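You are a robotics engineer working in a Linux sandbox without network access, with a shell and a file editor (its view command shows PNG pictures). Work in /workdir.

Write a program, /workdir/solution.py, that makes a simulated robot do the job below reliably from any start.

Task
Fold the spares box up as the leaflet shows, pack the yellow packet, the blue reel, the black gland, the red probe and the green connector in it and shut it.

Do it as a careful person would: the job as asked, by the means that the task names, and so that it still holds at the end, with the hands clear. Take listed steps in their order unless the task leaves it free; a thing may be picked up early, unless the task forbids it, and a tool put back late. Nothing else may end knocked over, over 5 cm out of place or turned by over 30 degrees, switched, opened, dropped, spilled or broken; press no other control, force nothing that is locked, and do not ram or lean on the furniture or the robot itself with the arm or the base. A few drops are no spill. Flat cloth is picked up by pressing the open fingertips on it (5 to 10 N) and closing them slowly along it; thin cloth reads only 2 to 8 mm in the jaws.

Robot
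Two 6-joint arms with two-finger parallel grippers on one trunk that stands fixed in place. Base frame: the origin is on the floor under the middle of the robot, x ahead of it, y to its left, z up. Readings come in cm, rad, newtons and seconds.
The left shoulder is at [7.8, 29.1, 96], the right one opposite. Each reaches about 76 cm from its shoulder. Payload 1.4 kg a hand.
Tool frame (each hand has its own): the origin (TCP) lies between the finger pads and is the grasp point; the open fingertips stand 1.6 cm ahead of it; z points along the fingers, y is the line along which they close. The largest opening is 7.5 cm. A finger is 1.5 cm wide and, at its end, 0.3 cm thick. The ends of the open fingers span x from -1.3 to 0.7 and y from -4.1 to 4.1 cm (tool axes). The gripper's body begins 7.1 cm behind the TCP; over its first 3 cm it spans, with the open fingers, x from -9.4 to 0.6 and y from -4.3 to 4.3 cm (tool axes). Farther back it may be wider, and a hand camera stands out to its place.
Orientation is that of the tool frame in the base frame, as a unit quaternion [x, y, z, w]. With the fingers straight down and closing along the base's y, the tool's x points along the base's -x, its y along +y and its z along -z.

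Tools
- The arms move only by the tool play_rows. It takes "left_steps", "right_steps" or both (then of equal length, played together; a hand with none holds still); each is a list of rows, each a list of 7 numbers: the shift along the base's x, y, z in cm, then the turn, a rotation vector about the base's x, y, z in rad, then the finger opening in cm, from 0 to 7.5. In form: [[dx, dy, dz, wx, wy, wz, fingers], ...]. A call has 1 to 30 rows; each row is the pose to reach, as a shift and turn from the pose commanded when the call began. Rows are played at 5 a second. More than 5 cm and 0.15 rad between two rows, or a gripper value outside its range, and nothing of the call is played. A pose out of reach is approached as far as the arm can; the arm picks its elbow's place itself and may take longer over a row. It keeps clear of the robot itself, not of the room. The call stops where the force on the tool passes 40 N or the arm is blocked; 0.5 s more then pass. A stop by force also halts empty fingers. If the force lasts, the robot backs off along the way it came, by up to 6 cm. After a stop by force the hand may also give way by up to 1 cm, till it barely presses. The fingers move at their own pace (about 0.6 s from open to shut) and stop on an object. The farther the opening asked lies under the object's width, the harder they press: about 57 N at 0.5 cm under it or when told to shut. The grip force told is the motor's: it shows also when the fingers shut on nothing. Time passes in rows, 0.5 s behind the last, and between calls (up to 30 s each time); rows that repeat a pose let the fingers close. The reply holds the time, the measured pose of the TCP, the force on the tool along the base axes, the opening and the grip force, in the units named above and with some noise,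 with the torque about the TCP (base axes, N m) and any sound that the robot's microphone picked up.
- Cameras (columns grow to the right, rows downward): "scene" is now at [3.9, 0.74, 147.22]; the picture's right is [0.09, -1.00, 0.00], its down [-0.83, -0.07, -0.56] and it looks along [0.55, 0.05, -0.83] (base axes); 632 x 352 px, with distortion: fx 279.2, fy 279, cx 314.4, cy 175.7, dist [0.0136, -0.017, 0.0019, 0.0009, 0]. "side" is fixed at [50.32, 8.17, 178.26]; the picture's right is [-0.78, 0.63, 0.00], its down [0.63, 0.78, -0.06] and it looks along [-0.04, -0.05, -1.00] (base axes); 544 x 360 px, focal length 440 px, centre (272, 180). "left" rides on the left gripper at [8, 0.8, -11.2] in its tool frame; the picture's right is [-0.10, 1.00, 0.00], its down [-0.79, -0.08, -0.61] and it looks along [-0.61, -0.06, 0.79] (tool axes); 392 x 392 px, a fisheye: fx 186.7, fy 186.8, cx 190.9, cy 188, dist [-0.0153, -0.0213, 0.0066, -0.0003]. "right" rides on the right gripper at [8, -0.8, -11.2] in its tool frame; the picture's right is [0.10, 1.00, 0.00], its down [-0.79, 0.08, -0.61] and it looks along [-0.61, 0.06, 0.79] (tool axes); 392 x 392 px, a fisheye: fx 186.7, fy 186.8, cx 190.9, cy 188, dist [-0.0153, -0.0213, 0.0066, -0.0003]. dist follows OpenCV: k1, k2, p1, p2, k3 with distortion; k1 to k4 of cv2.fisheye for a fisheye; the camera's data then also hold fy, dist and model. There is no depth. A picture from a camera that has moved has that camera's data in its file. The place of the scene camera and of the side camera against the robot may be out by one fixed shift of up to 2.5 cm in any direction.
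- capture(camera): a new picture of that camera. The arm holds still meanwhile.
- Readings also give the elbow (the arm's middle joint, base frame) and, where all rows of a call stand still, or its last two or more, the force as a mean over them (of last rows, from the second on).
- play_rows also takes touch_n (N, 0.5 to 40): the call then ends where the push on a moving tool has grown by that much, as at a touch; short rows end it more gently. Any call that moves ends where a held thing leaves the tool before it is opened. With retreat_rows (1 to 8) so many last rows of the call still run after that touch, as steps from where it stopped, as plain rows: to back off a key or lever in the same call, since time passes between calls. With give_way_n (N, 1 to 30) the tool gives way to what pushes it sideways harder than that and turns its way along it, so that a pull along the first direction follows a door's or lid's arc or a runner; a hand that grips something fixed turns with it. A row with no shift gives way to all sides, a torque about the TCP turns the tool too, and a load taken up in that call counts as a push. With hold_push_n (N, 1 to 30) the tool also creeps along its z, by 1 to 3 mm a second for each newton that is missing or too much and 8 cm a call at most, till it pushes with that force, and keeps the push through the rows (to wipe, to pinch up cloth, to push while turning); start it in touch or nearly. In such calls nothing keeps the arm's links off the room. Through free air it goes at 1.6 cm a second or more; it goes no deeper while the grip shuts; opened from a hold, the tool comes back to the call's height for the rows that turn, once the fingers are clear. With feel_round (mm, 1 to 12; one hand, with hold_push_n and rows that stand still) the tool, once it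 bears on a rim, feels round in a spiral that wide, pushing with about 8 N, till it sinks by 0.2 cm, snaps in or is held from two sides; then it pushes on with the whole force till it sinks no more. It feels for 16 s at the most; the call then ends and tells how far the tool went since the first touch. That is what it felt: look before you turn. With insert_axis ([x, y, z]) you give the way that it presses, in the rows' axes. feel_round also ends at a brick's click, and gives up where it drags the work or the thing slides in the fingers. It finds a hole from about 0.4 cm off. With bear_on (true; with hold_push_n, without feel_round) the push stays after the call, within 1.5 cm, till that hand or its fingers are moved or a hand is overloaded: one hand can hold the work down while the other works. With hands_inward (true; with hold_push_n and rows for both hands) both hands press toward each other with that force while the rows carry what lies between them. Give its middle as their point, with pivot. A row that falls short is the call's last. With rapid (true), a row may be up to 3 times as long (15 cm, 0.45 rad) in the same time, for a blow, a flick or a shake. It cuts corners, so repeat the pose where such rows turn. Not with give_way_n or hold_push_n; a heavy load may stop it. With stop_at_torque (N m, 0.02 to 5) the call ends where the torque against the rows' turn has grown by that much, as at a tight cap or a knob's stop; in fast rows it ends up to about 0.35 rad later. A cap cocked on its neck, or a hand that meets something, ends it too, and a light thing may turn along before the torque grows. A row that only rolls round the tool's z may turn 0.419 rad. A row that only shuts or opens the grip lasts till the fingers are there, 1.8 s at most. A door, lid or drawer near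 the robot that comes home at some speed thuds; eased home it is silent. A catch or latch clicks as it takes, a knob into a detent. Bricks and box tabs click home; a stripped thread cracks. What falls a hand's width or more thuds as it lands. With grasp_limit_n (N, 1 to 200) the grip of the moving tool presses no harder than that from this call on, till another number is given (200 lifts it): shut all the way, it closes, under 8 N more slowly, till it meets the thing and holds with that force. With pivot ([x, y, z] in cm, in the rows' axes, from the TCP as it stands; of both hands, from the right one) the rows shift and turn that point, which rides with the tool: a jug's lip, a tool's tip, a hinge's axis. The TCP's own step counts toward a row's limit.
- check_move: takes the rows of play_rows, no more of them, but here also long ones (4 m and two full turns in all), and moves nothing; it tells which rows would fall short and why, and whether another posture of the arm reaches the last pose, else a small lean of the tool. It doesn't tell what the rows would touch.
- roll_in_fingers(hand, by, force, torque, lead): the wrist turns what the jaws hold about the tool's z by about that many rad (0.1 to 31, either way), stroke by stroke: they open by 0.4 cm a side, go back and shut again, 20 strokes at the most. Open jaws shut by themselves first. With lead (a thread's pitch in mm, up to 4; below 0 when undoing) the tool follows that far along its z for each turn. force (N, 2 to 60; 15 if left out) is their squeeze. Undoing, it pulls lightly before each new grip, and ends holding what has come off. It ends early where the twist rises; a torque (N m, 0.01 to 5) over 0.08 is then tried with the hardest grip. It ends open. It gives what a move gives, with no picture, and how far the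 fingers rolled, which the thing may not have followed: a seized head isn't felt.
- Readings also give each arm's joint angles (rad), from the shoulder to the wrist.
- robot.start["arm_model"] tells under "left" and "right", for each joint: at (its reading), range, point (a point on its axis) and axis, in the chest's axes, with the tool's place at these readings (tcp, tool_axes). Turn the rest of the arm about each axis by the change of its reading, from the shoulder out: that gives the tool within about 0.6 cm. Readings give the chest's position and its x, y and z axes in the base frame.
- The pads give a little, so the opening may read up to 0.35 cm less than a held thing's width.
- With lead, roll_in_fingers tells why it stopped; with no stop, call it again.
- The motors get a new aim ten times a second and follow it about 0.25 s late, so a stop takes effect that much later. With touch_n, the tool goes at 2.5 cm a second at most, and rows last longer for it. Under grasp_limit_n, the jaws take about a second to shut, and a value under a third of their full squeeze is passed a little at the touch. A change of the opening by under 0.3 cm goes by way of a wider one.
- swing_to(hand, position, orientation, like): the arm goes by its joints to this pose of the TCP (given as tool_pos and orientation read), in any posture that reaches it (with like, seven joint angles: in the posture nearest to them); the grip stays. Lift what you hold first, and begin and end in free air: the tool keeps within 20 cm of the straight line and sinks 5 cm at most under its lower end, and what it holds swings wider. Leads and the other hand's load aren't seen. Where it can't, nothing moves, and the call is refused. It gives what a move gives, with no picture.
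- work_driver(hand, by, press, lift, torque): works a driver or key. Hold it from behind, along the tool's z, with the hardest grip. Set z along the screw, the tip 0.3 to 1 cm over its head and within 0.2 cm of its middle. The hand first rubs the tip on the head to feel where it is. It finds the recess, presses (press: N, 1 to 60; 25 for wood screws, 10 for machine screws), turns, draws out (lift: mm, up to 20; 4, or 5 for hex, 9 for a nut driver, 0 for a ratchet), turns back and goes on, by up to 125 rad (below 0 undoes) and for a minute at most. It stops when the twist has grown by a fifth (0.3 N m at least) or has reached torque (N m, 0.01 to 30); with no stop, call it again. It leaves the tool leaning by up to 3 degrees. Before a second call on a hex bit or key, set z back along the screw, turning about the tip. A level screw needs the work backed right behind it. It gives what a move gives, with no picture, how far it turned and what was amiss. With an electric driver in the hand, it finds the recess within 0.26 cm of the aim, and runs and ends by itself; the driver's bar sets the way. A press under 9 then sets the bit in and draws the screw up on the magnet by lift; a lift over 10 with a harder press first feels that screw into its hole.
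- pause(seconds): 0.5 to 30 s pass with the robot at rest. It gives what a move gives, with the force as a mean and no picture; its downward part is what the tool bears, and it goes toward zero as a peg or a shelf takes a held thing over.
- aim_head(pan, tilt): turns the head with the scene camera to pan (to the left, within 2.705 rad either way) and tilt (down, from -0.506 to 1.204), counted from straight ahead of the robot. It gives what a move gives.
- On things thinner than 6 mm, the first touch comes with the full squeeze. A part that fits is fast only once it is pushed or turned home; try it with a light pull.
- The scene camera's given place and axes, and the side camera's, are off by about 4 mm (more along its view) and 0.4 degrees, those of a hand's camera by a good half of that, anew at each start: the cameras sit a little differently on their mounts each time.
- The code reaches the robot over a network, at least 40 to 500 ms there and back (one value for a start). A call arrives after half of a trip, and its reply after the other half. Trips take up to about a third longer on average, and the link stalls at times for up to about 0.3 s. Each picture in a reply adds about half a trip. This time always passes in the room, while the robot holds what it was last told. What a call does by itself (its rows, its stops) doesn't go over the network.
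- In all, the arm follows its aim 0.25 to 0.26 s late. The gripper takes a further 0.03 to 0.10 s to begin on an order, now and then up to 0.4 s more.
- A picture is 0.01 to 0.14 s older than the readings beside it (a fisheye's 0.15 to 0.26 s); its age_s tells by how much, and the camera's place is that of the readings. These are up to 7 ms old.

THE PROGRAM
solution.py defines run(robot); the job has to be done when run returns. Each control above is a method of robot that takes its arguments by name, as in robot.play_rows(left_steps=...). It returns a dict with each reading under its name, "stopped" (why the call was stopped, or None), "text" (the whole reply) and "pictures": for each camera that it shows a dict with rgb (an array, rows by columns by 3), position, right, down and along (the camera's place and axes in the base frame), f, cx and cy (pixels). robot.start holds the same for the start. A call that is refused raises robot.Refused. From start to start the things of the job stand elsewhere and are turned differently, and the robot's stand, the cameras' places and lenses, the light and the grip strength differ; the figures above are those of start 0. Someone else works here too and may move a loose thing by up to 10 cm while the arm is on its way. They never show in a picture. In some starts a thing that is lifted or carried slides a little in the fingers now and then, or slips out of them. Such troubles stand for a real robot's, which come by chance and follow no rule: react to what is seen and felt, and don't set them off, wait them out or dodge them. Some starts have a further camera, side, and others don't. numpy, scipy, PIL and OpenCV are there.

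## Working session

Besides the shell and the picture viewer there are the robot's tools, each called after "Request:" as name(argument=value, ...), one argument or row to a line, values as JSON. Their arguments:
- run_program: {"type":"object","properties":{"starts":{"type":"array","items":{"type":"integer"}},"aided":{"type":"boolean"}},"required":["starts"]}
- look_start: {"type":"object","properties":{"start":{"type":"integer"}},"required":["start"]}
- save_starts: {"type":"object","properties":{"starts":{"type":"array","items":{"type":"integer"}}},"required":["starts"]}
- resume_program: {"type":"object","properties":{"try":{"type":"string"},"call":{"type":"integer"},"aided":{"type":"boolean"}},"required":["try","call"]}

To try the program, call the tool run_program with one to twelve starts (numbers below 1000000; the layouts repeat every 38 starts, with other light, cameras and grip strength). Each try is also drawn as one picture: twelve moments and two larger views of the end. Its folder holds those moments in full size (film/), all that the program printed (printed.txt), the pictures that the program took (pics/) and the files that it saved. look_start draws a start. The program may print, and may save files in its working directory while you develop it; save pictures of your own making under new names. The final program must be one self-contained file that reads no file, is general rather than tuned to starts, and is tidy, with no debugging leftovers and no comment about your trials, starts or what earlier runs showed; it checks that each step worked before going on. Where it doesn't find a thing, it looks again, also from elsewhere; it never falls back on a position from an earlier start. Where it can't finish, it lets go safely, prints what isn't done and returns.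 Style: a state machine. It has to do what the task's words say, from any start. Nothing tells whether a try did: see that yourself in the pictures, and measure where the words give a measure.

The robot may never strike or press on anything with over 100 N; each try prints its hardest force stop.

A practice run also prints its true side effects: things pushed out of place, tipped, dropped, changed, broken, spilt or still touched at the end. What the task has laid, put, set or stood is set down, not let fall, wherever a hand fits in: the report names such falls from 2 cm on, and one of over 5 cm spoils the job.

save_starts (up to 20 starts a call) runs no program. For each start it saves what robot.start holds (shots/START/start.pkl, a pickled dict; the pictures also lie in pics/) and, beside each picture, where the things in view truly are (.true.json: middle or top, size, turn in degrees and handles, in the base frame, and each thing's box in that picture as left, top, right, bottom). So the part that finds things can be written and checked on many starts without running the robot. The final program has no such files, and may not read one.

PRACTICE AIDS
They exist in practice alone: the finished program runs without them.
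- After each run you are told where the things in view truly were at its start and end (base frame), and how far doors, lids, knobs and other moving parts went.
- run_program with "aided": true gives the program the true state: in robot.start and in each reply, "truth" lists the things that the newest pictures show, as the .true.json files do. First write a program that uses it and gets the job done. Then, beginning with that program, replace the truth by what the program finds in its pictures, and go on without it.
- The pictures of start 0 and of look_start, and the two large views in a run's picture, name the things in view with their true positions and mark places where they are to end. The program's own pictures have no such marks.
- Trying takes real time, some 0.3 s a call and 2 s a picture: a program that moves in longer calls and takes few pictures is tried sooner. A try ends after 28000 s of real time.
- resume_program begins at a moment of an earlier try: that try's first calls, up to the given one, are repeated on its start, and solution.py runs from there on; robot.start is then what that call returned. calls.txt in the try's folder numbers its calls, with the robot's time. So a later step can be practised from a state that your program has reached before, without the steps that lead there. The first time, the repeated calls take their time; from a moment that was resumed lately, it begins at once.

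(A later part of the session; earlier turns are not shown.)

```bash
cd /workdir; cat p/7_hands.py
```

```text
# ------------------------------------------------------------------ handling

def along_panels(*steps, outside=0.0):
    """The point reached from the back wall's hinge by steps of (fold, length), then that far outside the last panel."""
    point, slope = vec(0, 7.15, CARD / 2), 0
    for fold, length in steps:
        slope += fold
        point = point + length * vec(0, cosd(slope), sind(slope))
    return point + outside * vec(0, sind(slope), -cosd(slope))


WALL = 86       # the back wall's angle while the wings hook on the ears


class Hands:
    """What the hands do to the box and the parts. Points and directions are in the box frame."""

    def __init__(self, bench):
        self.bench, self.rig = bench, bench.rig
        self.sense = bench.sense
        self.front_arm, self.lid_arm = self.rig.arms[::int(self.sense)]

    @property
    def box(self):
        return self.bench.box

    def own_end(self, arm):
        return -Y if arm is self.front_arm else Y

    def inward(self, arm, tilt):
        """Fingers closing across the box and the hand leaning toward its own end, away from the other hand."""
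        return facing(-bearing(self.own_end(arm)), tilt)

    def hold_down(self, arm, y, tilt=30):
        arm.press(self.box.way((0, y, CARD), self.inward(arm, tilt), 0, -20 * Z, vec(0.6, 0, TIP[2])))

    def drag(self, goal):
        """Slides the box to the goal under the fingertips of both hands."""
        boxes = [self.box.changed(blend(self.box.pose, goal, share)) for share in np.linspace(0, 1, 5)]
        angles, paths = self.box.angles, {}
        front_spots = (-3,) if max(angles.values()) > 60 else (-10, -4) if angles['wall top'] > 5 else (-15, -10, -4)
        for arm, spots in ((self.front_arm, front_spots), (self.lid_arm, (22, 17))):
            def plan(y, tilt):
                points = [apply(box.pose, (0, y, CARD)) for box in boxes]
                R = facing(bearing(points[2] - arm.chain.shoulder), tilt)
                push = 8 * (0.55 * unit(points[-1] - points[0]) - Z)
                return [Way.to(points[0], R, 0, -8 * Z), *(Way.to(point, R, 0, push) for point in points[1:])]

            paths[arm] = arm.plan(plan, [(y, tilt) for tilt in (10, 20, 30, 40) for y in spots], 2)
            arm.travel(paths[arm][0].moved(6 * Z))
        self.rig.move({arm: [path[0].moved(Z)] for arm, path in paths.items()})
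        self.rig.move({arm: [path[0].moved(-0.5 * Z), path[0]] for arm, path in paths.items()}, 0.5, grasp_limit_n=200)
        self.bench.box = boxes[2]
        self.rig.move(paths, 1.2, hold=1)
        ends = {arm: path[-1] for arm, path in paths.items()}
        for _ in range(3):
            lags = {arm: (path[-1].point - apply(arm.pose(path[-1].push), TIP)) * (1, 1, 0) for arm, path in paths.items()}
            if max(map(norm, lags.values())) < 0.3:
                break
            ends = {arm: replace(end, pose=pose(None, np.clip(lags[arm], -1, 1)) @ end.pose) for arm, end in ends.items()}
            self.rig.move({arm: [end] for arm, end in ends.items()}, 0.6, hold=1)
        self.rig.move({arm: [Way(arm.pose()).moved(Z * z) for z in (0, 0.6, 1.5, 6)] for arm in paths})
        self.bench.box = boxes[-1]

    def pinch_up(self, arm, name, start):
        """Starts a crease: one fingertip holds the card down inside it while the other lifts the panel by its edge."""
        panel, flat, top = PANELS[name], start < (8 if name == 'wall top' else 13), 39 if name == 'wall top' else 48
        out, length = vec(*panel.out), panel.length
        edge = length * cosd(max(0, start - 6))
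        inside = min(1.0 if name == 'wall top' else 0.8 if flat else 1.5, 6.7 - edge)
        wide, level, force = inside + edge + 0.75, -3.3 if flat else -1.5, 21 if flat else 19

        def poser(sign, lean, along):
            def way(tilt, gap, force=0, x=0, z=0, order=None):
                R = tool_axes(out * sind(tilt) - Z * cosd(tilt), sign * out) @ turn(Y, lean * max(tilt, 0) / top)
                point = panel.hinge + out * (x - inside) + np.cross(Z, out) * along + Z * (z + CARD / 2)
                inner_tip = vec(TIP[0] - 0.55 * np.sign(lean), -sign * (gap / 2 + 0.15), TIP[2])
                return self.box.way(point, R, gap if order is None else order, -force * Z, inner_tip)
            return way

        def plan(*option):
            way = poser(*option)
            return [way(0, 7, z=6), way(level, 7, force), way(25, 5, 16), way(top, 4, 12), way(top, 4, z=2)]

        shifts = (0, -1.5, 1.5) if 'wing' in name else (0, -2, 2, -4, 4)
        options = sorted(product((1, -1), (0, -10, 10, -20, 20), shifts), key=lambda o: abs(o[1]) + 1.7 * abs(o[2]))
        way = poser(*arm.choose(plan, options, 2)[0])
        arm.travel(way(level, wide, z=6))
        arm.go(way(level, wide, z=3.2))
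        arm.settle(way(level, wide, z=0.9))
        landing = way(level, wide, z=-0.6)
        arm.go(landing, step=0.5, hold=1)
        error = (apply(arm.pose(-3 * Z), landing.at) - way(level, wide).point) @ self.box.pose[:3, :3]
        way = partial(way, x=error @ out, z=error[2] - 0.12 * flat)
        arm.go(way(level, wide, force), step=0.6)

        def span(tilt, fold, inside=inside):
            if fold > 90 + tilt:
                return inside * sind(fold) / sind(fold - tilt)
            return inside * cosd(tilt) + length * cosd(fold - tilt) - 0.15

        shut = inside + length - 1.2 if flat else 0
        arm.go(way(level, span(level, start), force, order=shut), hold=3, grasp_limit_n=7)
        if flat:
            tilts = (-3, -2.7, -2.4, -2.1, -1.8, -1.5, -1.2, -0.8, -0.4, 0, 1, 2, 3.5)
            arm.go(*(way(tilt, span(0, 0) - 0.15, force, order=shut) for tilt in tilts))
        gap = arm.gap
        arm.go(way(3.5 * flat, gap, force, order=shut), grasp_limit_n=11)
        inside_now = max(0, gap + 0.15 - length * cosd(start))
        ahead = bearing((inside_now + length * cosd(start), length * sind(start))) - level
        ways = []
        for tilt in np.linspace(3.5, top, 9)[1:]:
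            fold = tilt + ahead + np.degrees(np.arcsin(min(1, inside_now * sind(tilt + ahead) / length)))
            ways.append(way(tilt, span(tilt, fold, inside_now), np.interp(tilt, (10, 50), (force, 11.5)), order=0.8 * shut))
        arm.go(*ways, step=4, hold=1)
        gap, arm.trim = arm.gap, np.zeros(6)
        tip = apply(arm.pose(), way(top, gap).at) - way(top, gap, x=0).point
        way, wide = partial(way, x=tip @ self.box.pose[:3, :3] @ out), min(WIDE, max(gap + 1, 3 + inside))
        arm.go(way(top, gap, 3, order=gap + 0.5), way(top, wide, z=0.5), way(top / 2, wide, z=2.7), way(top / 2, wide, z=7))

    def bear_on(self, panel, hinge, fold, R, moment):
        """The waypoint at which the shut fingers bear on a panel's outside, folded that far, with that moment in N cm."""
        out = vec(*panel.out)
        radial, normal = out * cosd(fold) + Z * sind(fold), Z * cosd(fold) - out * sind(fold)
        edge, corners = hinge + radial * panel.length, FINGERS[:32] @ R.T
        if fold > 90:
            point = edge - radial * 1.3 - normal * ((corners @ normal).max() + CARD / 2)
            return self.box.way(point, R, 0, normal * moment / (panel.length - 1.3))
        depth = min(1.3, edge[2] - 0.45)
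        corners = corners[corners[:, 2] <= depth + 0.1]
        point = edge - Z * depth + out * (((corners - Z * depth) @ normal).max() + CARD / 2) / sind(fold)
        slope = min(90 - fold, 30)
        lever = (panel.length - 1.3 * (fold / 90) ** 4) * sind(fold + slope)
        return self.box.way(point, R, 0, (Z * sind(slope) - out * cosd(slope)) * moment / lever)

    def push_over(self, arm, name, top, moment, force=0):
        """Folds a started panel to that angle, from where it springs back. Beyond 135 degrees it is pressed down."""
        panel, start = PANELS[name], max(15, self.box.angles[name])
        out = vec(*panel.out)
        away = self.own_end(arm) * abs(out[0]) + self.sense * X * abs(out[1])
        hinge = panel.hinge + away * (3 if 'side' in name else 0.5)
        outward, aside = np.array([out, self.own_end(arm)]) @ self.box.pose[:3, :3].T
        steep = min(top, 135)

        def turned(tilt, lean, roll):
            R = tool_axes(-Z - out * np.tan(np.radians(tilt)) - away * np.tan(np.radians(lean)), np.cross(out, Z))
            return R @ turn(Z, roll)

        def plan(*option):
            at = partial(self.bear_on, panel, hinge, R=turned(*option))
            ways = [at(fold, moment=moment * min(1, (fold - start + 5) / 40) * (0.5 + fold / 260))
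                    for fold in np.linspace(start, steep, 10)]
            down = force * unit(-Z - outward * np.tan(np.radians(90 - top / 2)))
            ways += [replace(at(135 + (top - 135) * share, moment=0), push=ways[9].push * (1 - share) + down * share)
                     for share in (0.5, 1) if force]
            back = [at(steep, moment=0.6 * moment)]
            back += [at(fold, moment=0).moved(0.3 * Z) for fold in np.linspace(steep, 0.57 * top - 3, 4)[1:]]
            return [ways[0].moved(1.5 * outward + Z * z) for z in (8, 0.7, 0)] + ways + back + [back[-1].moved(5 * Z + outward + 3 * aside)]

        rolls = (0, 180, 30, -30, 150, -150, 60, -60, 120, -120, 90, -90)
        options = product((10, 0, -10, -20), (18, 8), rolls) if out[0] else product((25, 12, 0), (0, 15, 30), (90, -90))
        ways = arm.plan(plan, [option for option in options if (FINGERS[:32] @ turned(*option).T @ -out).max() < 1.25])
        arm.travel(ways[0])
        arm.settle(ways[1])
        arm.go(*ways[2:-5], step=1, hold=1)
        if force:
            self.rig.pause(8)
        else:
            arm.settle(ways[-6], 0.1)
        arm.trim = np.zeros(6)
        arm.go(*ways[-5:], step=1.5)

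    def fold_ear(self, arm, name):
        """Swings an ear in with the fingertips and then squeezes it against its side."""
        sx, sy = np.sign(PANELS[name].hinge[:2])
        out, start = sx * X, min(self.box.angles[name], 60)
        outer = -np.sign(self.inward(arm, 0)[:, 1] @ out)

        def turned(lean, tilt, roll):
            R = turn(np.cross(out, Z), -tilt) @ self.inward(arm, lean)
            return R @ turn(Z, roll * np.sign(-R[:, 1] @ out))

        def overhang(option):
            return (FINGERS[:72] @ turned(*option[:3]).T @ -out).max()

        def plan(lean, tilt, roll, last_tilt):
            def swing(fold, radius, off, gap=0, push=1.5, up=0):
                share = np.clip((fold - 35) / 55, 0, 1)
                radial, normal = vec(-sx * sind(fold), sy * cosd(fold), 0), vec(sx * cosd(fold), sy * sind(fold), 0)
                return self.box.way(vec(9.15 * sx, 6.83 * sy, 1.2 + share + up) + radial * radius + normal * off,
                                    turned(lean, tilt + (last_tilt - tilt) * share, roll * (1 - share)), gap,
                                    -normal * push, TIP + Y * outer * gap / 2)

            def astride(gap, y, x=0, up=0):
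                return self.box.way((sx * (9.45 - gap / 2 - x), sy * y, 2.2 + up), turned(lean, last_tilt, 0), gap)

            return [swing(start, 4.7, 2.4, 0, 0, 5.5), swing(start, 4.7, 2.4, 0, 0),
                    *(swing(fold, np.interp(fold, (0, 50), (4.8, 4.4)), 0.7) for fold in np.linspace(start, max(start, 50), 5)),
                    swing(70, 4.2, 0.8, 3), swing(90, 4.1, 1, 5.7), swing(110, 4.1, 0.8, 5.3), swing(130, 4, 0.6, 3.9),
                    astride(2.6, 3.8), astride(0.9, 3.5),
                    astride(0.9, 3.5, 0.6), astride(2.2, 3.8, 0.7), astride(3.3, 4.8, 0.7), astride(3.8, 6.2, 0.7),
                    astride(3.8, 7.5, 0.6), astride(3.8, 8.8, 0.3), astride(3.8, 9, 0, 4.5)]

        options = [option for option in product((30, 22), (20, 12, 5, -3), (0, 30, 60, 90), (0, -8, 8))
                   if overhang(option) < 0.8 and (option[0] == 30 or option[1] == 20)]
        options.sort(key=lambda option: max(overhang(option), 0.62) + option[2] / 3000 + abs(option[3]) / 100)
        ways = arm.plan(plan, options, 1.2)
        arm.travel(ways[0])
        arm.settle(ways[1])
        arm.go(*ways[2:13], step=1.3, hold=6, ramp=True, grasp_limit_n=25)
        arm.go(*ways[13:], step=1.5, ramp=True)

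    def at_front(self, y, z, tilt=0, gap=0, push=(0, 0, 0), x=4):
        """A waypoint of the inner fingertip at the front wall, the hand leaning toward the robot."""
        R = tool_axes(Y * sind(tilt) - Z * cosd(tilt), -self.sense * Y) @ turn(Y, -25)
        return self.box.way((x * self.sense, y, z), R, gap, push, TIP - Y * self.sense * (gap / 2 + 0.15))

    def roll_front(self):
        """Raises the front wall and rolls the inner wall over the ears, ending with both between the pads."""
        arm, way = self.front_arm, self.at_front
        rolls = ((75, 3.2, 0.5, 4.5, 35), (90, 3.2, 0.4, 6, 33), (105, 3.4, 0.2, 7, 26), (120, 3.7, 0, 7, 17),
                 (135, 4, 0, 5.5, 7), (150, 4.3, 0, 3.5, -2))
        if self.box.angles['front wall'] < 20:
            arm.travel(way(-20, 6, 35))
            arm.go(way(-19.5, 0.7, 35), step=1.5, hold=1)
            ways = [way(-16.5, 0.7, 35)]
            ways += [way(-7.15 - reach * cosd(fold), 0.14 + reach * sind(fold), 35, gap, vec(0, sind(fold), cosd(fold)) * 1.5)
                     for fold, reach, gap in ((15, 8.8, 0), (30, 8.5, 0), (45, 8.2, 0), (60, 8, 1.5), (75, 8, 2.5), (90, 8, 3.5))]
            ways += [way(-5.5, 7.8, 35, 4.6, (0, 2, -0.5)), way(-4.6, 7.2, 35, 5.4, (0, 1.3, -2.5))]
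        else:
            # The wall has sprung back half rolled: the outer finger stands it up again.
            arm.travel(way(-10, 13, 42, 5.5))
            arm.go(way(-10, 7, 42, 5.5), way(-6.5, 7.2, 42, 5.5, (0, 2, 0)), step=1.2)
            arm.settle(way(-4.2, 6.8, 40, 4.4, (0, 5, 0)), 0.08)
            ways, rolls = [way(-4.2, 5.2, 30, 3.7, (0, 3, -3)), way(-4.1, 3.7, 18, 3.4, (0, 1, -5))], rolls[4:]
        for fold, radius, slack, push, tilt in rolls:
            y = -7.3 + 0.65 * sind(min(fold, 90)) + radius * sind(fold) + 0.25 * cosd(fold)
            z = 5.27 + 0.65 * cosd(min(fold, 90)) + radius * cosd(fold) + 0.15 * sind(fold)
            ways.append(way(y, z, tilt, (y + 7.45) / cosd(tilt) - 0.15 + slack, -push * Z))
        while ways:
            reached = arm.go(*ways, step=1.2, ramp=True, grasp_limit_n=200)
            ways = [] if reached is None else ways[reached + 1:]
        arm.trim = np.zeros(6)

    def lock_front(self):
        """Squeezes the inner wall's foot up to the slots, drags it down into them with slipping pads and lets go."""
        arm, way = self.front_arm, self.at_front

        def squeeze(target, force):
            """Returns the height that the fingers have come to."""
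            for _ in range(3):
                if arm.go(replace(target, gap=0), step=0.5, hold=4, grasp_limit_n=force) is None:
                    break
            return arm.reading()[2, 3]

        if arm.gap < 4.3:
            squeeze(way(-6.05, 1.15, -8, 1.7), 45)
            squeeze(way(-6.05, 1.15, 0, 1.1), 45)
            for force in (14, 10, 7):
                height = squeeze(way(-6.05, 1.15, 0, 1.1), force)
                sunk = height - squeeze(way(-6.25, 0.9, 0, 0.9, -25 * Z), force)
                squeeze(way(-6.25, 1.1, 0, 0.9, -3 * Z), force)
                if self.rig.clicks >= 2 or sunk > 0.3:
                    break
        for z in (2, 2, 2.5, 9):
            arm.go(way(-3.5, z, 0, 6.5), step=2)

    def press_wall_top(self):
        """Drives the inner wall's tabs home from above."""
        self.front_arm.press(self.at_front(-6.45, 5.55, 5, push=-25 * Z, x=0))
        self.front_arm.rise()

    def behind(self, point, tilt, push=(0, 0, 0)):
        """A waypoint of the lid hand's leading fingertip, the hand leaning away from the box."""
        R = tool_axes(-Y * sind(tilt) - Z * cosd(tilt), -self.sense * Y) @ turn(Y, -18)
        return self.box.way(point, R, 0, push, TIP + Y * self.sense * 0.15)

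    def raise_lid(self):
        """Lifts the lid upright by a fingertip that bears on its flap, and lets it spring back."""
        arm, flap, back = self.lid_arm, self.box.angles['flap'], self.box.pose[:3, 1]

        def way(wall, lid, force=0.0):
            bent = flap + 5 * force
            point = along_panels((wall, 5.12), (lid, 13.3), (bent, 1.7), outside=0.3)
            push = force * vec(0, -sind(wall + lid + bent), cosd(wall + lid + bent))
            lift = 0.4 * force * vec(0, -sind(wall + lid), cosd(wall + lid))
            return self.behind(point, np.interp(wall, (0, 70), (42, 28)), push + lift)

        wall, lid = self.box.angles['back wall'], self.box.angles['lid']
        arm.travel(way(wall, lid).moved(4 * back + 6 * Z))
        arm.settle(way(wall, lid).moved(3 * back))
        arm.settle(way(wall, lid, 2.8), 0.06)
        folds = ((5, 1), (12, 4), (24, 10), (36, 16), (48, 22), (60, 27), (72, 31))
        arm.go(*(way(*fold, 3) for fold in folds if sum(fold) > wall + lid), step=1.5, hold=2)
        last = way(24, 6)
        arm.go(way(56, 21, 1.5), way(42, 14, 1), last, last.moved(3 * back), last.moved(3 * back + 6 * Z), step=2)

    def on_lid(self, wall, lid, along, force, forward=0.0):
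        """The waypoint at which the lid hand bears on the lid's outside, that far from its hinge."""
        slope = wall + lid
        point = along_panels((wall, 5.12), (lid, along), outside=np.interp(slope, (30, 70), (0.8, 0.2)))
        return self.behind(point, np.interp(slope, (30, 90, 150), (48, 42, 32)),
                           force * vec(0, -sind(slope), cosd(slope)) - forward * Y)

    def on_flap(self, lid, flap, along, force, lift=0.0, off=0.0):
        """The waypoint at which the front hand bears on the flap's outside while the back wall stands."""
        slope = WALL + lid + flap
        _, y, z = along_panels((WALL, 5.12), (lid, 13.3), (flap, along), outside=0.2 + off)
        return self.at_front(y, z, 42, 0, force * vec(0, -sind(slope), cosd(slope)) + lift * Z, x=0)

    def lower_lid(self):
        """Swings the lid over until the wings are in and the flap hangs before the front wall, and holds it there."""
        holder, pusher, back = self.front_arm, self.lid_arm, self.box.pose[:3, 1]
        wall, lid = self.box.angles['back wall'], self.box.angles['lid']
        holder.press(self.at_front(-6.3, 5.45, 50, push=(0, 1, -9), x=0))
        start = self.on_lid(wall, lid, 12, 0)
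        pusher.travel(start.moved(5 * back + 6 * Z))
        folds = ((50, 15, 12, 1), (65, 22, 10, 1.5), (78, 30, 8, 2), (85, 40, 6.5, 2.5), (87, 50, 6.5, 3), (WALL, 57, 6.5, 3))
        pusher.go(start.moved(4 * back), start, *(self.on_lid(*fold) for fold in folds if sum(fold[:2]) > wall + lid), step=1.5)
        holder.trim, holder.pressing = np.zeros(6), None
        holder.go(*(self.at_front(y, z, 50, x=0) for y, z in ((-6.3, 5.9), (-7.5, 6.5), (-11.5, 8), (-12, 12))), step=1.5)
        pusher.go(self.on_lid(WALL, 62, 6.5, 3))
        pusher.settle(self.on_lid(WALL, 66, 6.5, 3), 0.08)

    def tuck_flap(self):
        """Bends the flap in over the front wall while the lid comes down, and presses the lid home."""
        tucker, pusher, rest = self.front_arm, self.lid_arm, self.box.angles['flap']
        tucker.settle(self.on_flap(66, rest, 3.0, 0, off=1.5))

        def both(lid, flap, along, down=0.0):
            force = 0.36 * (flap - rest + 3) / along
            lift = 2.5 * min(1, force / 3)
            return (self.on_flap(lid, flap, along, force, lift),
                    self.on_lid(WALL, lid, 6.5, 3 + 2 * lift + down, 0.5 * force))

        def play(*steps):
            self.rig.move(dict(zip((tucker, pusher), zip(*(both(*step) for step in steps)))), 0.6, hold=1)

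        play(*((66, flap, np.interp(flap, (50, 105), (3.1, 2.7))) for flap in np.linspace(rest, 100, 6)), (69, 105, 2.7))
        tucker.settle(both(69, 105, 2.7)[0], 0.1)
        self.note('swept')
        play((73, 105, 2.7, 1), (77, 102, 2.6, 3), (81, 98, 2.0, 6))
        self.note('entered')
        tucker.trim = np.zeros(6)
        self.rig.move({tucker: [self.at_front(y, z, 42, x=0) for y, z in ((-6.3, 6.4), (-8, 7.2), (-11, 10))],
                       pusher: [self.on_lid(WALL, 85, 6.5, 8)]}, 0.7)
        self.note('released')
        pusher.trim = np.zeros(6)
        pusher.go(self.on_lid(88, 94, 6.5, 14), step=0.5, hold=4)
        self.note('home')
        pusher.rise()

    def note(self, tag):
        pass

    @staticmethod
    def grasp(part, place, heading, tilt):
        """The waypoints from which a part is looked at and at which the open fingers stand round it.
        The heading is counted from its length."""
        width = part.size[0] if part.round else abs(cosd(heading)) * part.size[1] + abs(sind(heading)) * part.size[0]
        R, slant = place[:3, :3] @ facing(heading, tilt), 0.6 * abs(sind(tilt))
        way = Way.to(apply(place, Z * (0.4 + slant)) + R[:, 2] * slant, R, min(WIDE, width + 2.2))
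        return [way.moved(5 * Z - 6 * R[:, 2], WIDE), way]

    def pick(self, arm, part, grip):
        """Looks at a part from close by and takes it up. Tells whether it is in the fingers."""
        for _ in range(2):
            expected = self.bench.places[part]
            above, way = self.grasp(part, expected, *grip)
            arm.travel(above)
            arm.go(above, hold=1)
            if not self.bench.locate(part, arm):
                return False
            above, way = self.grasp(part, self.bench.places[part], *grip)
            if arm.margin([above, way]) < 0:
                return False
            if norm(self.bench.places[part][:3, 3] - expected[:3, 3]) < 3:
                break
        arm.settle(way.moved(3 * Z))
        arm.go(way, step=1.2)
        arm.grip(0, hold=4, grasp_limit_n=30)
        arm.load = way
        return self.carry(arm, partial(arm.go, way.moved(3 * Z, 0), step=1.5))

    @staticmethod
    def carry(arm, move):
        """Makes a move with a part, going on if it only shifts in the fingers. Tells whether it is still held."""
        for _ in range(4):
            if arm.gap < 0.6 or move() is None:
                break
            arm.grip(0, hold=3)
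        if arm.gap < 0.6:
            arm.load = None
        return arm.load is not None

    def put(self, arm, way):
        """Carries the part just above what is in its path and sets it down. Tells whether it was held till then."""
        surface, path = self.box.surface(), np.linspace(apply(arm.pose(), TIP), way.point, 20)
        height = surface[cdist(surface[:, :2], path[:, :2]).min(1) < 9, 2].max(initial=TABLE + 2) + 2.5
        moves = (partial(arm.travel, way.moved(Z * (height - way.point[2]), 0), height),
                 partial(arm.settle, way.moved(2.6 * Z, 0)), partial(arm.go, way.moved(-0.1 * Z, 0), step=0.8, hold=1))
        if not all(self.carry(arm, move) for move in moves):
            return False
        gap, arm.load = arm.gap + 1, None
        arm.grip(gap, hold=2)
        arm.go(way.moved(Z * 3, gap), way.moved(Z * 8, gap), step=2)
        return True
```

```bash
cd /workdir; cat p/8_job.py; grep -h "END\|Stuck\|Trace\|Error" f0.txt f1.txt | cut -c1-12 | sort | uniq -c
```

```text
# ------------------------------------------------------------------ the job

class State(Enum):
    SURVEY = 'finding the box and the parts'
    CLEAR = 'making room for the box'
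    SIDES = 'folding up the sides'
    EARS = 'folding in the ears'
    FRONT = 'rolling over the front wall'
    WINGS = 'folding in the wings and the flap'
    LID = 'raising the lid'
    PACK = 'packing the parts'
    SHUT = 'shutting the box'
    DONE = 'done'
    RECOVER = 'backing off'
    GIVE_UP = 'giving up'


# The angles at which the hinges should come to rest while the box stands open.
OPEN = ({name: 86 if 'side' in name else 101 if 'wing' in name else 92 for name in HINGES} |
        {'front wall': 90, 'wall top': 84, 'inner wall': 96, 'back wall': 38, 'lid': 10, 'flap': 60})
# Spots round the flat blank that the fingers need as well.
FINGER_ROOM = np.vstack([lattice((-5, 0, 5), (-21,), (0,)), lattice((-15.8, 15.8), (-5, -2, 2, 5), (0,)),
                         lattice((-14.3, 14.3), (18, 21, 23), (0,)), lattice((-3, 0, 3), (31.8,), (0,))])


def wished(*names):
    return {name: OPEN[name] for name in names}


def corners(part, place):
    half = vec(*part.size) / 2
    return apply(place, part.body * (1, 1, 0) if part.round else lattice((-half[0], 0, half[0]), (-half[1], half[1]), (0,)))


class Job:
    """A state machine. Each state's handler does one thing, looks at the result and names the next state."""

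    def __init__(self, robot):
        self.rig = Rig(robot)
        self.bench = Bench(self.rig)
        self.hands = None
        self.tries = Counter()
        self.unpacked = list(PARTS)
        self.state = self.step = State.SURVEY   # the step is the last state that was part of the job proper
        self.trouble = None

    def run(self):
        while self.state is not State.DONE:
            if self.state not in (State.RECOVER, State.GIVE_UP):
                self.step = self.state
            try:
                self.state = getattr(self, self.state.name.lower())()
            except Stopped:
                self.state = State.RECOVER
            except Stuck as trouble:
                self.state, self.trouble = State.GIVE_UP, trouble

    def may(self, what, limit):
        """Counts a try and tells whether it is within the limit."""
        self.tries[what] += 1
        return self.tries[what] <= limit

    def must(self, what, limit):
        if not self.may(what, limit):
            raise Stuck(f'{what} failed')

    @property
    def angles(self):
        return self.bench.box.angles

    @property
    def lid_slope(self):
        return self.angles['back wall'] + self.angles['lid']

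    def free_hands(self):
        """Lifts both hands off the work and sets down what they carry where it came from."""
        self.tries['blocked'] += 1
        for arm in self.rig.arms[::(-1) ** self.tries['blocked']]:
            homeward = unit((arm.chain.shoulder - arm.reading()[:3, 3]) * (1, 1, 0))
            arm.rise(0 if arm.load else min(WIDE, arm.gap + 1.5), homeward * 4 * (self.tries['blocked'] > 1))
        for arm in self.rig.arms:
            if arm.load:
                self.hands.put(arm, arm.load)

    def recover(self):
        """Frees the hands after a move was cut short, and looks at what has come of it."""
        self.must('backing off', 40)
        self.free_hands()
        if self.step is not State.SURVEY:
            self.bench.look()
        self.tries['blocked'] = 0
        return self.step

    def give_up(self):
        steps = list(State)
        undone = [state.value for state in steps[steps.index(self.step):steps.index(State.DONE)]]
        print(f'Stopped because {self.trouble}. Not done: {", ".join(undone)}.')
        if self.unpacked:
            print(f'Not packed: {", ".join(part.name for part in self.unpacked)}.')
        for _ in range(3):
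            with suppress(Stopped):
                self.free_hands()
                self.bench.overview()
                break
        return State.DONE

    def survey(self):
        bench = self.bench
        self.must('the calibration', 4)
        if not bench.calibrate(bench.find_blank()):
            return State.SURVEY
        self.hands = Hands(bench)
        bench.map_table(bench.overview())
        bench.find_parts(PARTS)
        bench.map_table(bench.overview())
        return State.CLEAR

    def work_pose(self, sides=False, near=False):
        """Where the box is best worked on, at its sides or elsewhere; near is for work that needs table under
        its near edge."""
        bench, sense = self.bench, self.hands.sense
        x, y, yaw = (38.5, 5, 8) if sides else (40, 0, 0)
        return table_pose(max(min(x, bench.leaflet - (20 if sides else 17.5)), bench.front_edge + (10 if near else 6)),
                          min(y * sense, bench.left_edge - 29 + 9 * sense), 90 + (90 + yaw) * sense)

    def bring(self, sides=False, near=False):
        goal = self.work_pose(sides, near)
        for _ in range(3):
            change = difference(self.bench.box.pose, goal)
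            if abs(change[0]) < 1.6 and abs(change[1]) < 2.5 and abs(change[5]) < 0.07:
                return
            with self.bench.working({}):
                self.hands.drag(goal)

    def arms_for(self, part):
        return sorted(self.rig.arms, key=lambda arm: norm(self.bench.places[part][:3, 3] - arm.chain.shoulder))

    def free_spots(self, part, arm, busy, relay):
        """Spots on the table for a part, the best first: clear of the busy points, uncrowded and in easy reach.
        A relay spot lies between the two arms, on the blank too while that is flat."""
        spots, room = PLAN[::3, ::3].reshape(-1, 3), self.bench.room[::3, ::3].ravel()
        others = [self.bench.places[other][:3, 3] for other in self.unpacked if other is not part]
        room = np.minimum(room, cdist(spots, np.reshape(others, (-1, 3))).min(1, initial=99) - 3.5)
        distance = norm((spots - arm.chain.shoulder)[:, :2])
        leeway = np.full(len(spots), 99) if relay and self.step is State.CLEAR else busy.query(spots[:, :2])[0]
        leeway = leeway - part.size[0] / 2
        cost = (np.maximum(0, 4 - leeway) + 1.5 * np.maximum(0, 6 - room) + 0.3 * np.maximum(0, np.abs(distance - 38) - 10) +
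                0.05 * norm(spots - (vec(40, 0, TABLE) if relay else self.bench.places[part][:3, 3])) * (1 + 5 * relay))
        usable = (room > 3.5) & (leeway > 1.7) & (distance < 56)
        return spots[usable][np.argsort(cost[usable])[:120]]

    def set_aside(self, part, busy):
        """Moves a part to a free spot from which it can be packed, or else to where the other hand can take it on."""
        bench, hands, place = self.bench, self.hands, self.bench.places[part]
        around, grips = {'obstacles': bench.box.surface()}, {}
        headings = [heading for heading in range(0, 360, 15) if part.size[0] < 6 or abs(sind(heading)) < 0.8]
        options = sorted(product(headings, (10, 25, -8, 38, 45, 50)),
                         key=lambda o: abs(o[1] - 8) + (not part.round) * (45 * abs(sind(2 * o[0])) + 20 * abs(sind(o[0]))))
        for arm in self.arms_for(part):
            grips[arm] = arm.choose(partial(hands.grasp, part, place), options, 1, **around)
        for relay, (arm, (grip, margin)) in product((False, True), grips.items()):
            spots, taker = self.free_spots(part, arm, busy, relay), arm.other if relay else arm
            for spot, skew in product(spots[:len(spots) * (margin > 0.1)], (0, 35, -35, 70, -70, 100, -100)):
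                goal = table_pose(*spot[:2], bearing(spot - arm.chain.shoulder) - grip[0] + skew)
                goal[2, 3] += CARD * (norm(around['obstacles'] - spot).min() < 2)
                ways = hands.grasp(part, goal, *grip)
                if arm.margin(ways, **around) > min(margin, 1.2) - 0.1 and self.can_take(taker, part, goal, relay):
                    if hands.pick(arm, part, grip) and hands.put(arm, ways[1]):
                        bench.places[part] = goal
                    bench.find_parts(self.unpacked)
                    return
        raise Stuck(f'the {part.name} is out of reach')

    def can_take(self, arm, part, place, only_take):
        if only_take:
            return any(arm.margin(self.hands.grasp(part, place, heading, 25)) > 1.5 for heading in (0, 180))
        return self.packing(arm, part, place, 1.4) is not None

    def packing(self, arm, part, place, needed):
        """The grip with which the arm can take a part from that place to its slot, and its pose there; or None."""
        hands = self.hands
        box = self.bench.box if self.step is State.PACK else Box(self.work_pose(near=True), OPEN)
        slot = apply(box.pose, (part.slot[0] * hands.sense, part.slot[1], CARD))
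        azimuth = bearing(-hands.own_end(arm) if part.round else -hands.sense * X)

        def goal(heading):
            return pose(box.pose[:3, :3] @ turn(Z, azimuth - heading), slot)

        def plan(*grip):
            return hands.grasp(part, place, *grip) + hands.grasp(part, goal(grip[0]), *grip)

        options = [(heading, tilt) for tilt in (18, 8, 28, 36) for heading in range(0, 360, 45 if part.round else 180)]
        grip, margin = arm.choose(plan, options, 1.4, obstacles=box.surface())
        return (grip, goal(grip[0])) if margin >= needed else None

    def clear(self):
        """Sets aside each part that lies where the box will go, or that could not be packed from where it lies."""
        bench = self.bench
        blank = Box(np.eye(4)).surface()
        goals = [self.work_pose(sides, near) for sides in (True, False) for near in (True, False)]
        path = [blend(bench.box.pose, goal, share) for goal in goals[:2] for share in np.linspace(0, 1, 6)]
        busy = cKDTree(np.vstack([apply(T, blank) for T in path + goals] + [apply(T, FINGER_ROOM) for T in goals])[:, :2])
        for part in PARTS:
            place = bench.places[part]
            in_the_way = busy.query(corners(part, place)[:, :2])[0].min() < 1.1
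            if in_the_way or not any(self.packing(arm, part, place, 1) for arm in self.arms_for(part)):
                if self.may(f'setting aside the {part.name}', 5):
                    self.set_aside(part, busy)
                    return State.CLEAR
        bench.look()
        return State.SIDES

    def start_crease(self, arm, name, sides):
        """Gives a panel that lies too flat for a finger one more stroke. Tells whether it needed one."""
        angle = max(0, self.angles[name])
        if angle > (10.5 if name == 'wall top' else 15 if self.tries[f'creasing the {name}'] >= 4 else 20):
            return False
        self.must(f'creasing the {name}', 12)
        self.bring(sides, near=PANELS[name].hinge[0] * self.hands.sense > 0)
        with self.bench.working({name: 13 if name == 'wall top' else angle + 18}):
            self.hands.pinch_up(arm, name, angle)
        return True

    def sides(self):
        hands, names = self.hands, ('left side', 'right side')[::int(self.hands.sense)]
        if any(self.start_crease(hands.front_arm, name, True) for name in ('wall top', *names)):
            return State.SIDES
        for name, arm in zip(names, (hands.front_arm, hands.lid_arm)):
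            if self.angles[name] < 81 and self.may(f'folding the {name}', 3):
                self.bring(sides=True)
                with self.bench.working(wished(name) | {ear: -10 for ear in HINGES if PANELS[ear].parent == name}):
                    hands.hold_down(arm.other, 9.5 * hands.own_end(arm.other)[1])
                    hands.push_over(arm, name, 153, 18, 13 + 3 * self.tries[f'folding the {name}'])
                    arm.other.rise()
                return State.SIDES
            if self.angles[name] < 70:
                raise Stuck(f'the {name} does not stay up')
        return State.EARS

    def ears(self):
        hands = self.hands
        for end, arm, y in (('back', hands.lid_arm, -10.5), ('front', hands.front_arm, 4.5)):
            names = [name for name in (f'left {end} ear', f'right {end} ear') if self.angles[name] < 76]
            if names:
                self.must(f'folding in the {end} ears', 4)
                self.bring()
                with self.bench.working(wished('left side', 'right side', *names) | {'wall top': 13}):
                    if end == 'front' and self.angles['wall top'] > 24 - 7 * (self.tries['folding in the front ears'] > 1):
                        hands.hold_down(arm, -15)
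                        arm.rise()
                    hands.hold_down(arm.other, y)
                    for name in names:
                        hands.fold_ear(arm, name)
                    arm.other.rise()
                return State.EARS
        return State.FRONT

    def front(self):
        hands, locked = self.hands, wished('front wall', 'wall top', 'inner wall')
        if self.angles['front wall'] > 78 and self.angles['wall top'] + self.angles['inner wall'] > 160:
            if self.rig.clicks >= 2 or not self.may('pressing the wall top', 2):
                return State.WINGS
            with self.bench.working(locked):
                hands.press_wall_top()
            return State.FRONT
        self.must('locking the front wall', 5)
        self.bring()
        self.rig.clicks = 0
        with self.bench.working(locked):
            hands.hold_down(hands.lid_arm, 4.5)
            hands.roll_front()
            hands.lock_front()
            hands.lid_arm.rise()
        return State.FRONT

    def wings(self):
        hands, names = self.hands, ('left wing', 'right wing', 'flap')
        if any(self.start_crease(hands.lid_arm, name, False) for name in names):
            return State.WINGS
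        for name in names:
            # The wings have to drop into the box freely; the flap keeps its spring, which holds the lid shut.
            if self.angles[name] < (45 if name == 'flap' else 85):
                self.must(f'folding the {name}', 5)
                self.bring()
                with self.bench.working(wished(name)):
                    if name == 'flap':
                        hands.hold_down(hands.front_arm, 14.5)
                        hands.push_over(hands.lid_arm, name, 97 + 7 * self.tries['folding the flap'], 20)
                    else:
                        hands.hold_down(hands.front_arm, 10.5, 22)
                        hands.push_over(hands.lid_arm, name, 165, 16, 9.5)
                    hands.front_arm.rise()
                return State.WINGS
        return State.LID

    def lid(self):
        hands = self.hands
        if self.lid_slope > 27:
            return State.PACK
        self.must('raising the lid', 5)
        if self.lid_slope < 6:
            self.bring(near=True)
        self.rig.headroom = TABLE + 20
        with self.bench.working(wished('back wall', 'lid', 'flap')):
            hands.hold_down(hands.front_arm, -1, 38)
            hands.raise_lid()
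            hands.front_arm.rise()
        return State.LID

    def inside(self, part, slack):
        """Whether a part lies in the box and, but for that slack, out of the way of the wings and the flap."""
        x, y, _ = apply(inverse(self.bench.box.pose), corners(part, self.bench.places[part])).T
        return np.abs(x).max() < 7.8 + slack and -5.3 - slack < y.min() and y.max() < 7 + slack

    def pack(self):
        if not self.unpacked:
            return State.SHUT
        bench, hands, part = self.bench, self.hands, self.unpacked[0]
        self.must(f'packing the {part.name}', 7)
        for arm in self.arms_for(part):
            if plan := self.packing(arm, part, bench.places[part], 0.5):
                grip, goal = plan
                above, way = hands.grasp(part, goal, *grip)
                with bench.working({}):
                    laid = hands.pick(arm, part, grip) and hands.put(arm, way)
                    if laid:
                        bench.places[part] = goal
                        arm.go(replace(above, gap=None), above, hold=2)
                        bench.locate(part, arm)
                if not laid:
                    bench.find_parts(self.unpacked)
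                if self.inside(part, 0 if self.tries[f'packing the {part.name}'] < 4 else 2):
                    self.unpacked.remove(part)
                return State.PACK
        self.set_aside(part, cKDTree(bench.box.surface()[:, :2]))
        return State.PACK

    def shut(self):
        if self.lid_slope > 171:
            return State.DONE
        if self.lid_slope <= 27:
            return State.LID
        self.must('shutting the lid', 5)
        self.rig.headroom = TABLE + 22
        with self.bench.working({'back wall': 88, 'lid': 94, 'flap': 86}):
            self.hands.lower_lid()
            self.hands.tuck_flap()
            self.rig.pause(5)
        return State.SHUT


def run(robot):
    Job(robot).run()
      1 END CLEAR 40
      5 END SHUT 100
      1 END SHUT 101
      1 END SHUT 103
      1 END SHUT 105
      1 END SHUT 917
      1 END SHUT 926
      1 END SHUT 934
      1 END SHUT 936
      1 END SHUT 950
      1 END SHUT 951
      1 END SHUT 952
      2 END SHUT 954
      3 END SHUT 956
      2 END SHUT 957
      1 END SHUT 958
      2 END SHUT 959
      1 END SHUT 960
      1 END SHUT 961
      1 END SHUT 962
      1 END SHUT 963
      1 END SHUT 967
      1 END SHUT 977
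      1 END SHUT 980
      1 END SHUT 984
      1 END SHUT 991
      1 END SHUT 994
      2 END SHUT 999
```

```bash
cd /workdir; cat src/devjob.py | head -120; cat pr.sh mk.sh x1.py; sed -n 1,60p tr.py; grep -B8 "END CLEAR" f0.txt f1.txt | cut -c1-200
```

```text
"dev harness: truth overrides + logging"
import sys,os,time,pickle,traceback,zlib; sys.path.insert(0,'/workdir/src')
import final
from final import *
np.set_printoptions(precision=1,suppress=True,linewidth=200)
TN={h:'spares box '+h.replace('wing','lid wing').replace('flap','lid flap') for h in HINGES}
AB={h:''.join(w[0] for w in h.split()).upper() for h in HINGES}; AB['flap']='FL'; AB['lid']='LID'
KNOWN=set(pickle.load(open('/workdir/shots/0/start.pkl','rb')))|{'truth'}
START=int(os.getcwd().split('start')[-1].split('_')[0]) if 'start' in os.getcwd() else 33
class D: T={}; fresh=set(); G=np.eye(4); log=[]; job=None; cache=False; n=0
def P(*a,**k): print(*a,**k,flush=True)
_take=Rig.take
def take(s,r):
    D.n+=1
    for t in r.get('truth',[]): D.T[t['name']]=t; D.fresh.add(t['name'])
    odd=[k+': '+str(v)[:150] for k,v in r.items() if k not in KNOWN and 'mean' not in k and 'allow a turn' not in k and 'stop' not in k and k!='taken']
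    if odd: P('   !',D.n,str(odd).split('can: ')[-1].replace('the arm would meet','meets').replace('(1 is at the shoulder)','')[:110])
    if r['stopped']: P('   STOP',D.n,r['stopped'][11:80],r['left_force'],r['right_force'])
    return _take(s,r)
Rig.take=take
_move=Rig.move
def move(s,paths,*a,**k):
    err=None; D.moving=True
    try: return _move(s,paths,*a,**k)
    finally:
        fr=sys._getframe(1); names=[]
        while fr and len(names)<5: names.append(fr.f_code.co_name); fr=fr.f_back
        R=s.readings
        with open('trace.pkl','ab') as f: pickle.dump(dict(n=D.n,t=R['clock'],who=names,box=D.job.bench.box and D.job.bench.box.pose,k=k,text=R['text'][:0],stop=R['stopped'],
          arms={x.name:dict(goal=(paths[x][-1].pose,paths[x][-1].gap,paths[x][-1].push,paths[x][-1].at) if x in paths else None,pose=x.pose(paths[x][-1].push if x in paths else np.zeros(3)),cmd=x.command,read=x.reading(),gap=x.gap,ff=x.read('finger_force'),force=x.read('force'),q=x.read('joint angles')) for x in s.arms}),f)
Rig.move=move
def truebox():
    b=D.T['spares box']; yaw=b['yaw']; c=vec(*b['centre']); e=[]
    for n,y in (('lid flap',25.57),('lid',12.27),('inner wall',-12.93)):
        t=D.T.get('spares box '+n)
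        if t and t['name'] in D.fresh:
            d=turn(Z,-yaw)@(vec(*t['pivot'])-c)
            if abs(d[1]-y)<.3: e.append((-d[0]/y,y*y))
    if e: yaw+=np.clip(np.degrees(sum(a*w for a,w in e)/(60+sum(w for a,w in e))),-.5,.5)
    return D.G@table_pose(c[0],c[1],yaw)
def trueangles():
    A={h:D.T[TN[h]]['now'] for h in HINGES if TN[h] in D.T}
    for n,k,L in (('lid','back wall',5.12),('wall top','front wall',5.13)):
        if TN[k] not in D.fresh and TN[n] in D.fresh and 'spares box' in D.fresh:
            b=D.T['spares box']; d=turn(Z,-b['yaw'])@(vec(*D.T[TN[n]]['pivot'])-vec(*b['centre'])); A[k]=D.T[TN[k]]['now']=bearing((abs(d[1])-7.15,d[2]))
    return A
def angstr(names=HINGES):
    A=trueangles(); b=D.T.get('spares box')
    return ' '.join('%s=%.0f%s'%(AB[h],A[h],'' if TN[h] in D.fresh else '?') for h in names if h in A and abs(A[h])>1.5)+(' @%.1f,%.1f,%.0f t%s'%(*b['centre'][:2],b['yaw']%360,b['tilt']) if b else '')
def trueplace(part):
    t=D.T[part.name]; return D.G@table_pose(*t['centre'][:2],t['yaw']+90*(t['size'][0]<t['size'][1]))
_init=View.__init__
def init(s,p,arm): _init(s,p,arm); s.raw=p
View.__init__=init
def packv(v): return dict(pic={k:x for k,x in v.raw.items() if k!='rgb'},png=cv2.imencode('.png',v.raw['rgb'])[1],pose=v.pose,arm=v.arm and v.arm.name,tools=[a.pose() for a in D.job.rig.arms])
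def log(kind,views,**k):
    with open('log.pkl','ab') as f: pickle.dump(dict(kind=kind,n=D.n,views=[packv(v) for v in views],T=dict(D.T),fresh=set(D.fresh),G=D.G,**k),f)
def snap(tag,names=HINGES,cams=(None,)):
    D.fresh=set(); rig=D.job.rig
    views=[rig.view(c) for c in cams]
    log('snap',views,tag=tag,true=(truebox(),trueangles()))
    P('    ',tag,angstr(names),'gap %.2f f%.0f'%(D.job.hands.front_arm.gap,D.job.hands.front_arm.read('finger_force')),rig.left.read('force'),rig.right.read('force'))
_cal=Bench.calibrate
def calibrate(s,ov):
    f='/workdir/cal/new_%d.pkl'%START
    if os.path.exists(f) and D.cache:
        c=Calibration(s.rig,s.box); c.first_guess,e=pickle.load(open(f,'rb')); c.first_guess=Box(c.first_guess); c.misfits(e); s.box=c.box; ok=True
    else:
        ok=_cal(s,ov); c=D.cal
        P('cal',ok,list(Counter(o.view.arm and o.view.arm.name for o in c.outlines).values()),'rms %.2f'%np.mean([np.sqrt(np.mean(m**2)) for m in c.misfits(c.errors)[:-2]]),[m.round(1) for m in c.misfits(c.errors)[-2:]])
        if ok: pickle.dump((c.first_guess.pose,c.errors),open(f,'wb'))
    if 'spares box' in D.T:
        D.G=np.eye(4); D.G=s.box.pose@inverse(D.B0)
    P('table front %.1f left %.1f leaflet %.1f G'%(s.front_edge,s.left_edge,s.leaflet),(s.box.pose[:2,3]-D.B0[:2,3]) if 'spares box' in D.T else '','t=%.0f'%s.rig.readings['clock']); return ok
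Bench.calibrate=calibrate
_ci=Calibration.__init__
def ci(s,*a): _ci(s,*a); D.cal=s
Calibration.__init__=ci
_fb=Bench.find_blank
def fb(s):
    v=_fb(s)
    if 'spares box' in D.T: D.G=np.eye(4); D.B0=truebox()
    return v
Bench.find_blank=fb
_watch=Bench.watch
def watch(s,*a): D.fresh=set(); D.views=_watch(s,*a); return D.views
Bench.watch=watch
_measure=final.measure
def measure(views,box,hoped):
    new,share=_measure(views,box,hoped); msg=''
    if 'spares box' in D.T:
        A=trueangles(); T=truebox(); e=difference(T,new.pose); log('look',views,before=(box.pose,box.angles),hoped=hoped,true=(T,A),got=(new.pose,new.angles))
        names=[h for h in HINGES if h in hoped or abs(A.get(h,0)-new.angles[h])>9 and TN[h] in D.fresh]
        msg=' '.join('%s=%.0f/%.0f%s'%(AB[h],new.angles[h],A.get(h,0),'' if TN[h] in D.fresh else '?') for h in names)
        if norm(e[:3])>.45 or abs(e[5])>.025: msg+=' POSE %.1f %.1f %.1f'%(e[0],e[1],np.degrees(e[5]))
        if D.T['spares box']['tilt']>2: msg+=' TILT %d'%D.T['spares box']['tilt']
    else:
        log('look',views,before=(box.pose,box.angles),hoped=hoped,got=(new.pose,new.angles)); msg=' '.join('%s=%.0f'%(AB[h],new.angles[h]) for h in hoped)
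    P('  look %.0fs'%D.job.rig.readings['clock'],msg,'@%.1f,%.1f,%.0f'%(*new.pose[:2,3],bearing(new.pose[:,0])%360),'share %.2f'%share*int(share<.6))
    return new,share
final.measure=measure
def parterr(s,p):
    if p.name not in D.fresh: return ''
    e=inverse(trueplace(p))@s.places[p]; a=0 if p.round else (bearing(e[:,0])+90)%180-90
    return ' ERR %s %.1f %.1f %.0f'%(p.name[:3],*e[:2,3],a) if norm(e[:2,3])>.8 or abs(a)>12 else ''
_spot=Bench.spot
def spot(s,v,p,*a):
    r=_spot(s,v,p,*a); D.worth=r[0]; D.seen.append('%s%.2f'%(p.name[:3],r[0]))
    if v is not D.lastview: D.lastview=v; log('spot',[v],part=p.name,around=a[0],box=(s.box.pose,s.box.angles))
    return r
Bench.spot=spot; D.lastview=None; D.seen=[]
_fp=Bench.find_parts
def find_parts(s,parts):
    D.fresh=set(); D.seen=[]; first=not s.places
    try: _fp(s,parts)
    finally: P('  parts',*(D.seen if first or len(D.seen)>len(parts) else ()),*('%.0f,%.0f'%tuple(s.places[p][:2,3])+parterr(s,p) for p in parts if p in s.places))
Bench.find_parts=find_parts
_loc=Bench.locate
def locate(s,part,arm):
    D.fresh=set(); old=s.places[part]; r=_loc(s,part,arm); b=inverse(s.box.pose)@s.places[part]; moved=norm(old[:3,3]-s.places[part][:3,3])
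#!/bin/bash
# pr.sh RUN START [from-pattern]
grep -h . /workdir/runs/$1_start$2/printed.txt | grep -v "'taken: '\]" | sed -n "/${3:-.}/,\$p" | sed "s/ | fit.*//; s/ t0//" | cut -c1-${W:-170}
#!/bin/sh
# mk.sh NAME [extra.py]: snapshot the sources and write a dev solution.py
cd /workdir && ./build.sh && mkdir -p snap/$1 && cp src/final.py snap/$1/ && sed "s#/workdir/src#/workdir/snap/$1#" src/devjob.py > snap/$1/devjob.py
{ echo "import sys; sys.path.insert(0,'/workdir/snap/$1')"; echo "from devjob import *"; [ -n "$2" ] && cat $2; echo "def run(robot): main(robot)"; } > solution.py
N=('back wall','lid','flap','left wing','right wing','front wall')
Hands.note=lambda s,tag: snap(tag,N,cams=(None,s.rig.left))
import sys,pickle; sys.path.insert(0,'/workdir/src')
from final import *
np.set_printoptions(precision=2,suppress=True,linewidth=220)
def load(run,start,name='trace'):
    out=[]
    with open(f'/workdir/runs/{run}_start{start}/{name}.pkl','rb') as f:
        while True:
            try: out.append(pickle.load(f))
            except EOFError: return out
def show(run,start,lo,hi):
    for r in load(run,start):
        if lo<=r['n']<=hi:
            B=inverse(r['box'])
            for n,a in r['arms'].items():
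                if a['goal'] is None or a['goal'][0] is None: continue
                G,gap,push,at=a['goal']; d=difference(a['read'],a['cmd'])
                print(r['n'],n[0],[w for w in r['who'] if w not in('go','g','move')][0][:9],'goal',apply(B@G,at),'is',apply(B@a['pose'],at),'rot',np.degrees(B[:3,:3]@difference(G,a['pose'])[3:]).round(0),'cmd %.1f/%.0f'%(norm(d[:3]),np.degrees(norm(d[3:]))),'gap',gap if gap is None else round(gap,1),a['gap'],a['ff'],'F',(B[:3,:3]@a['force']).round(0),(r['stop'] or '')[25:60])
if __name__=='__main__': show(sys.argv[1],*map(int,sys.argv[2:]))
def getview(d):
    p=dict(d['pic']); p['rgb']=cv2.imdecode(d['png'],1); v=View(p,None); v.arm=d['arm']; v.pose=d['pose']; v.raw=p; v.tools=d['tools']; return v
f0.txt-pick left yellow packet (0, 10)
f0.txt-put left 
f0.txt-    at [41. 34.]
f0.txt-set_aside blue reel 
f0.txt-Stopped because the blue reel is out of reach. Not done: making room for the box, folding up the sides, folding in the ears, rolling over the front wall, folding in the wings and the flap, rais
f0.txt-Not packed: yellow packet, blue reel, black gland, red probe, green connector.
f0.txt-      margin right -2.9 <module> give_up free_hands rise
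f0.txt-      margin left -2.9 <module> give_up free_hands rise
f0.txt:END CLEAR 40 s cpu 1
```

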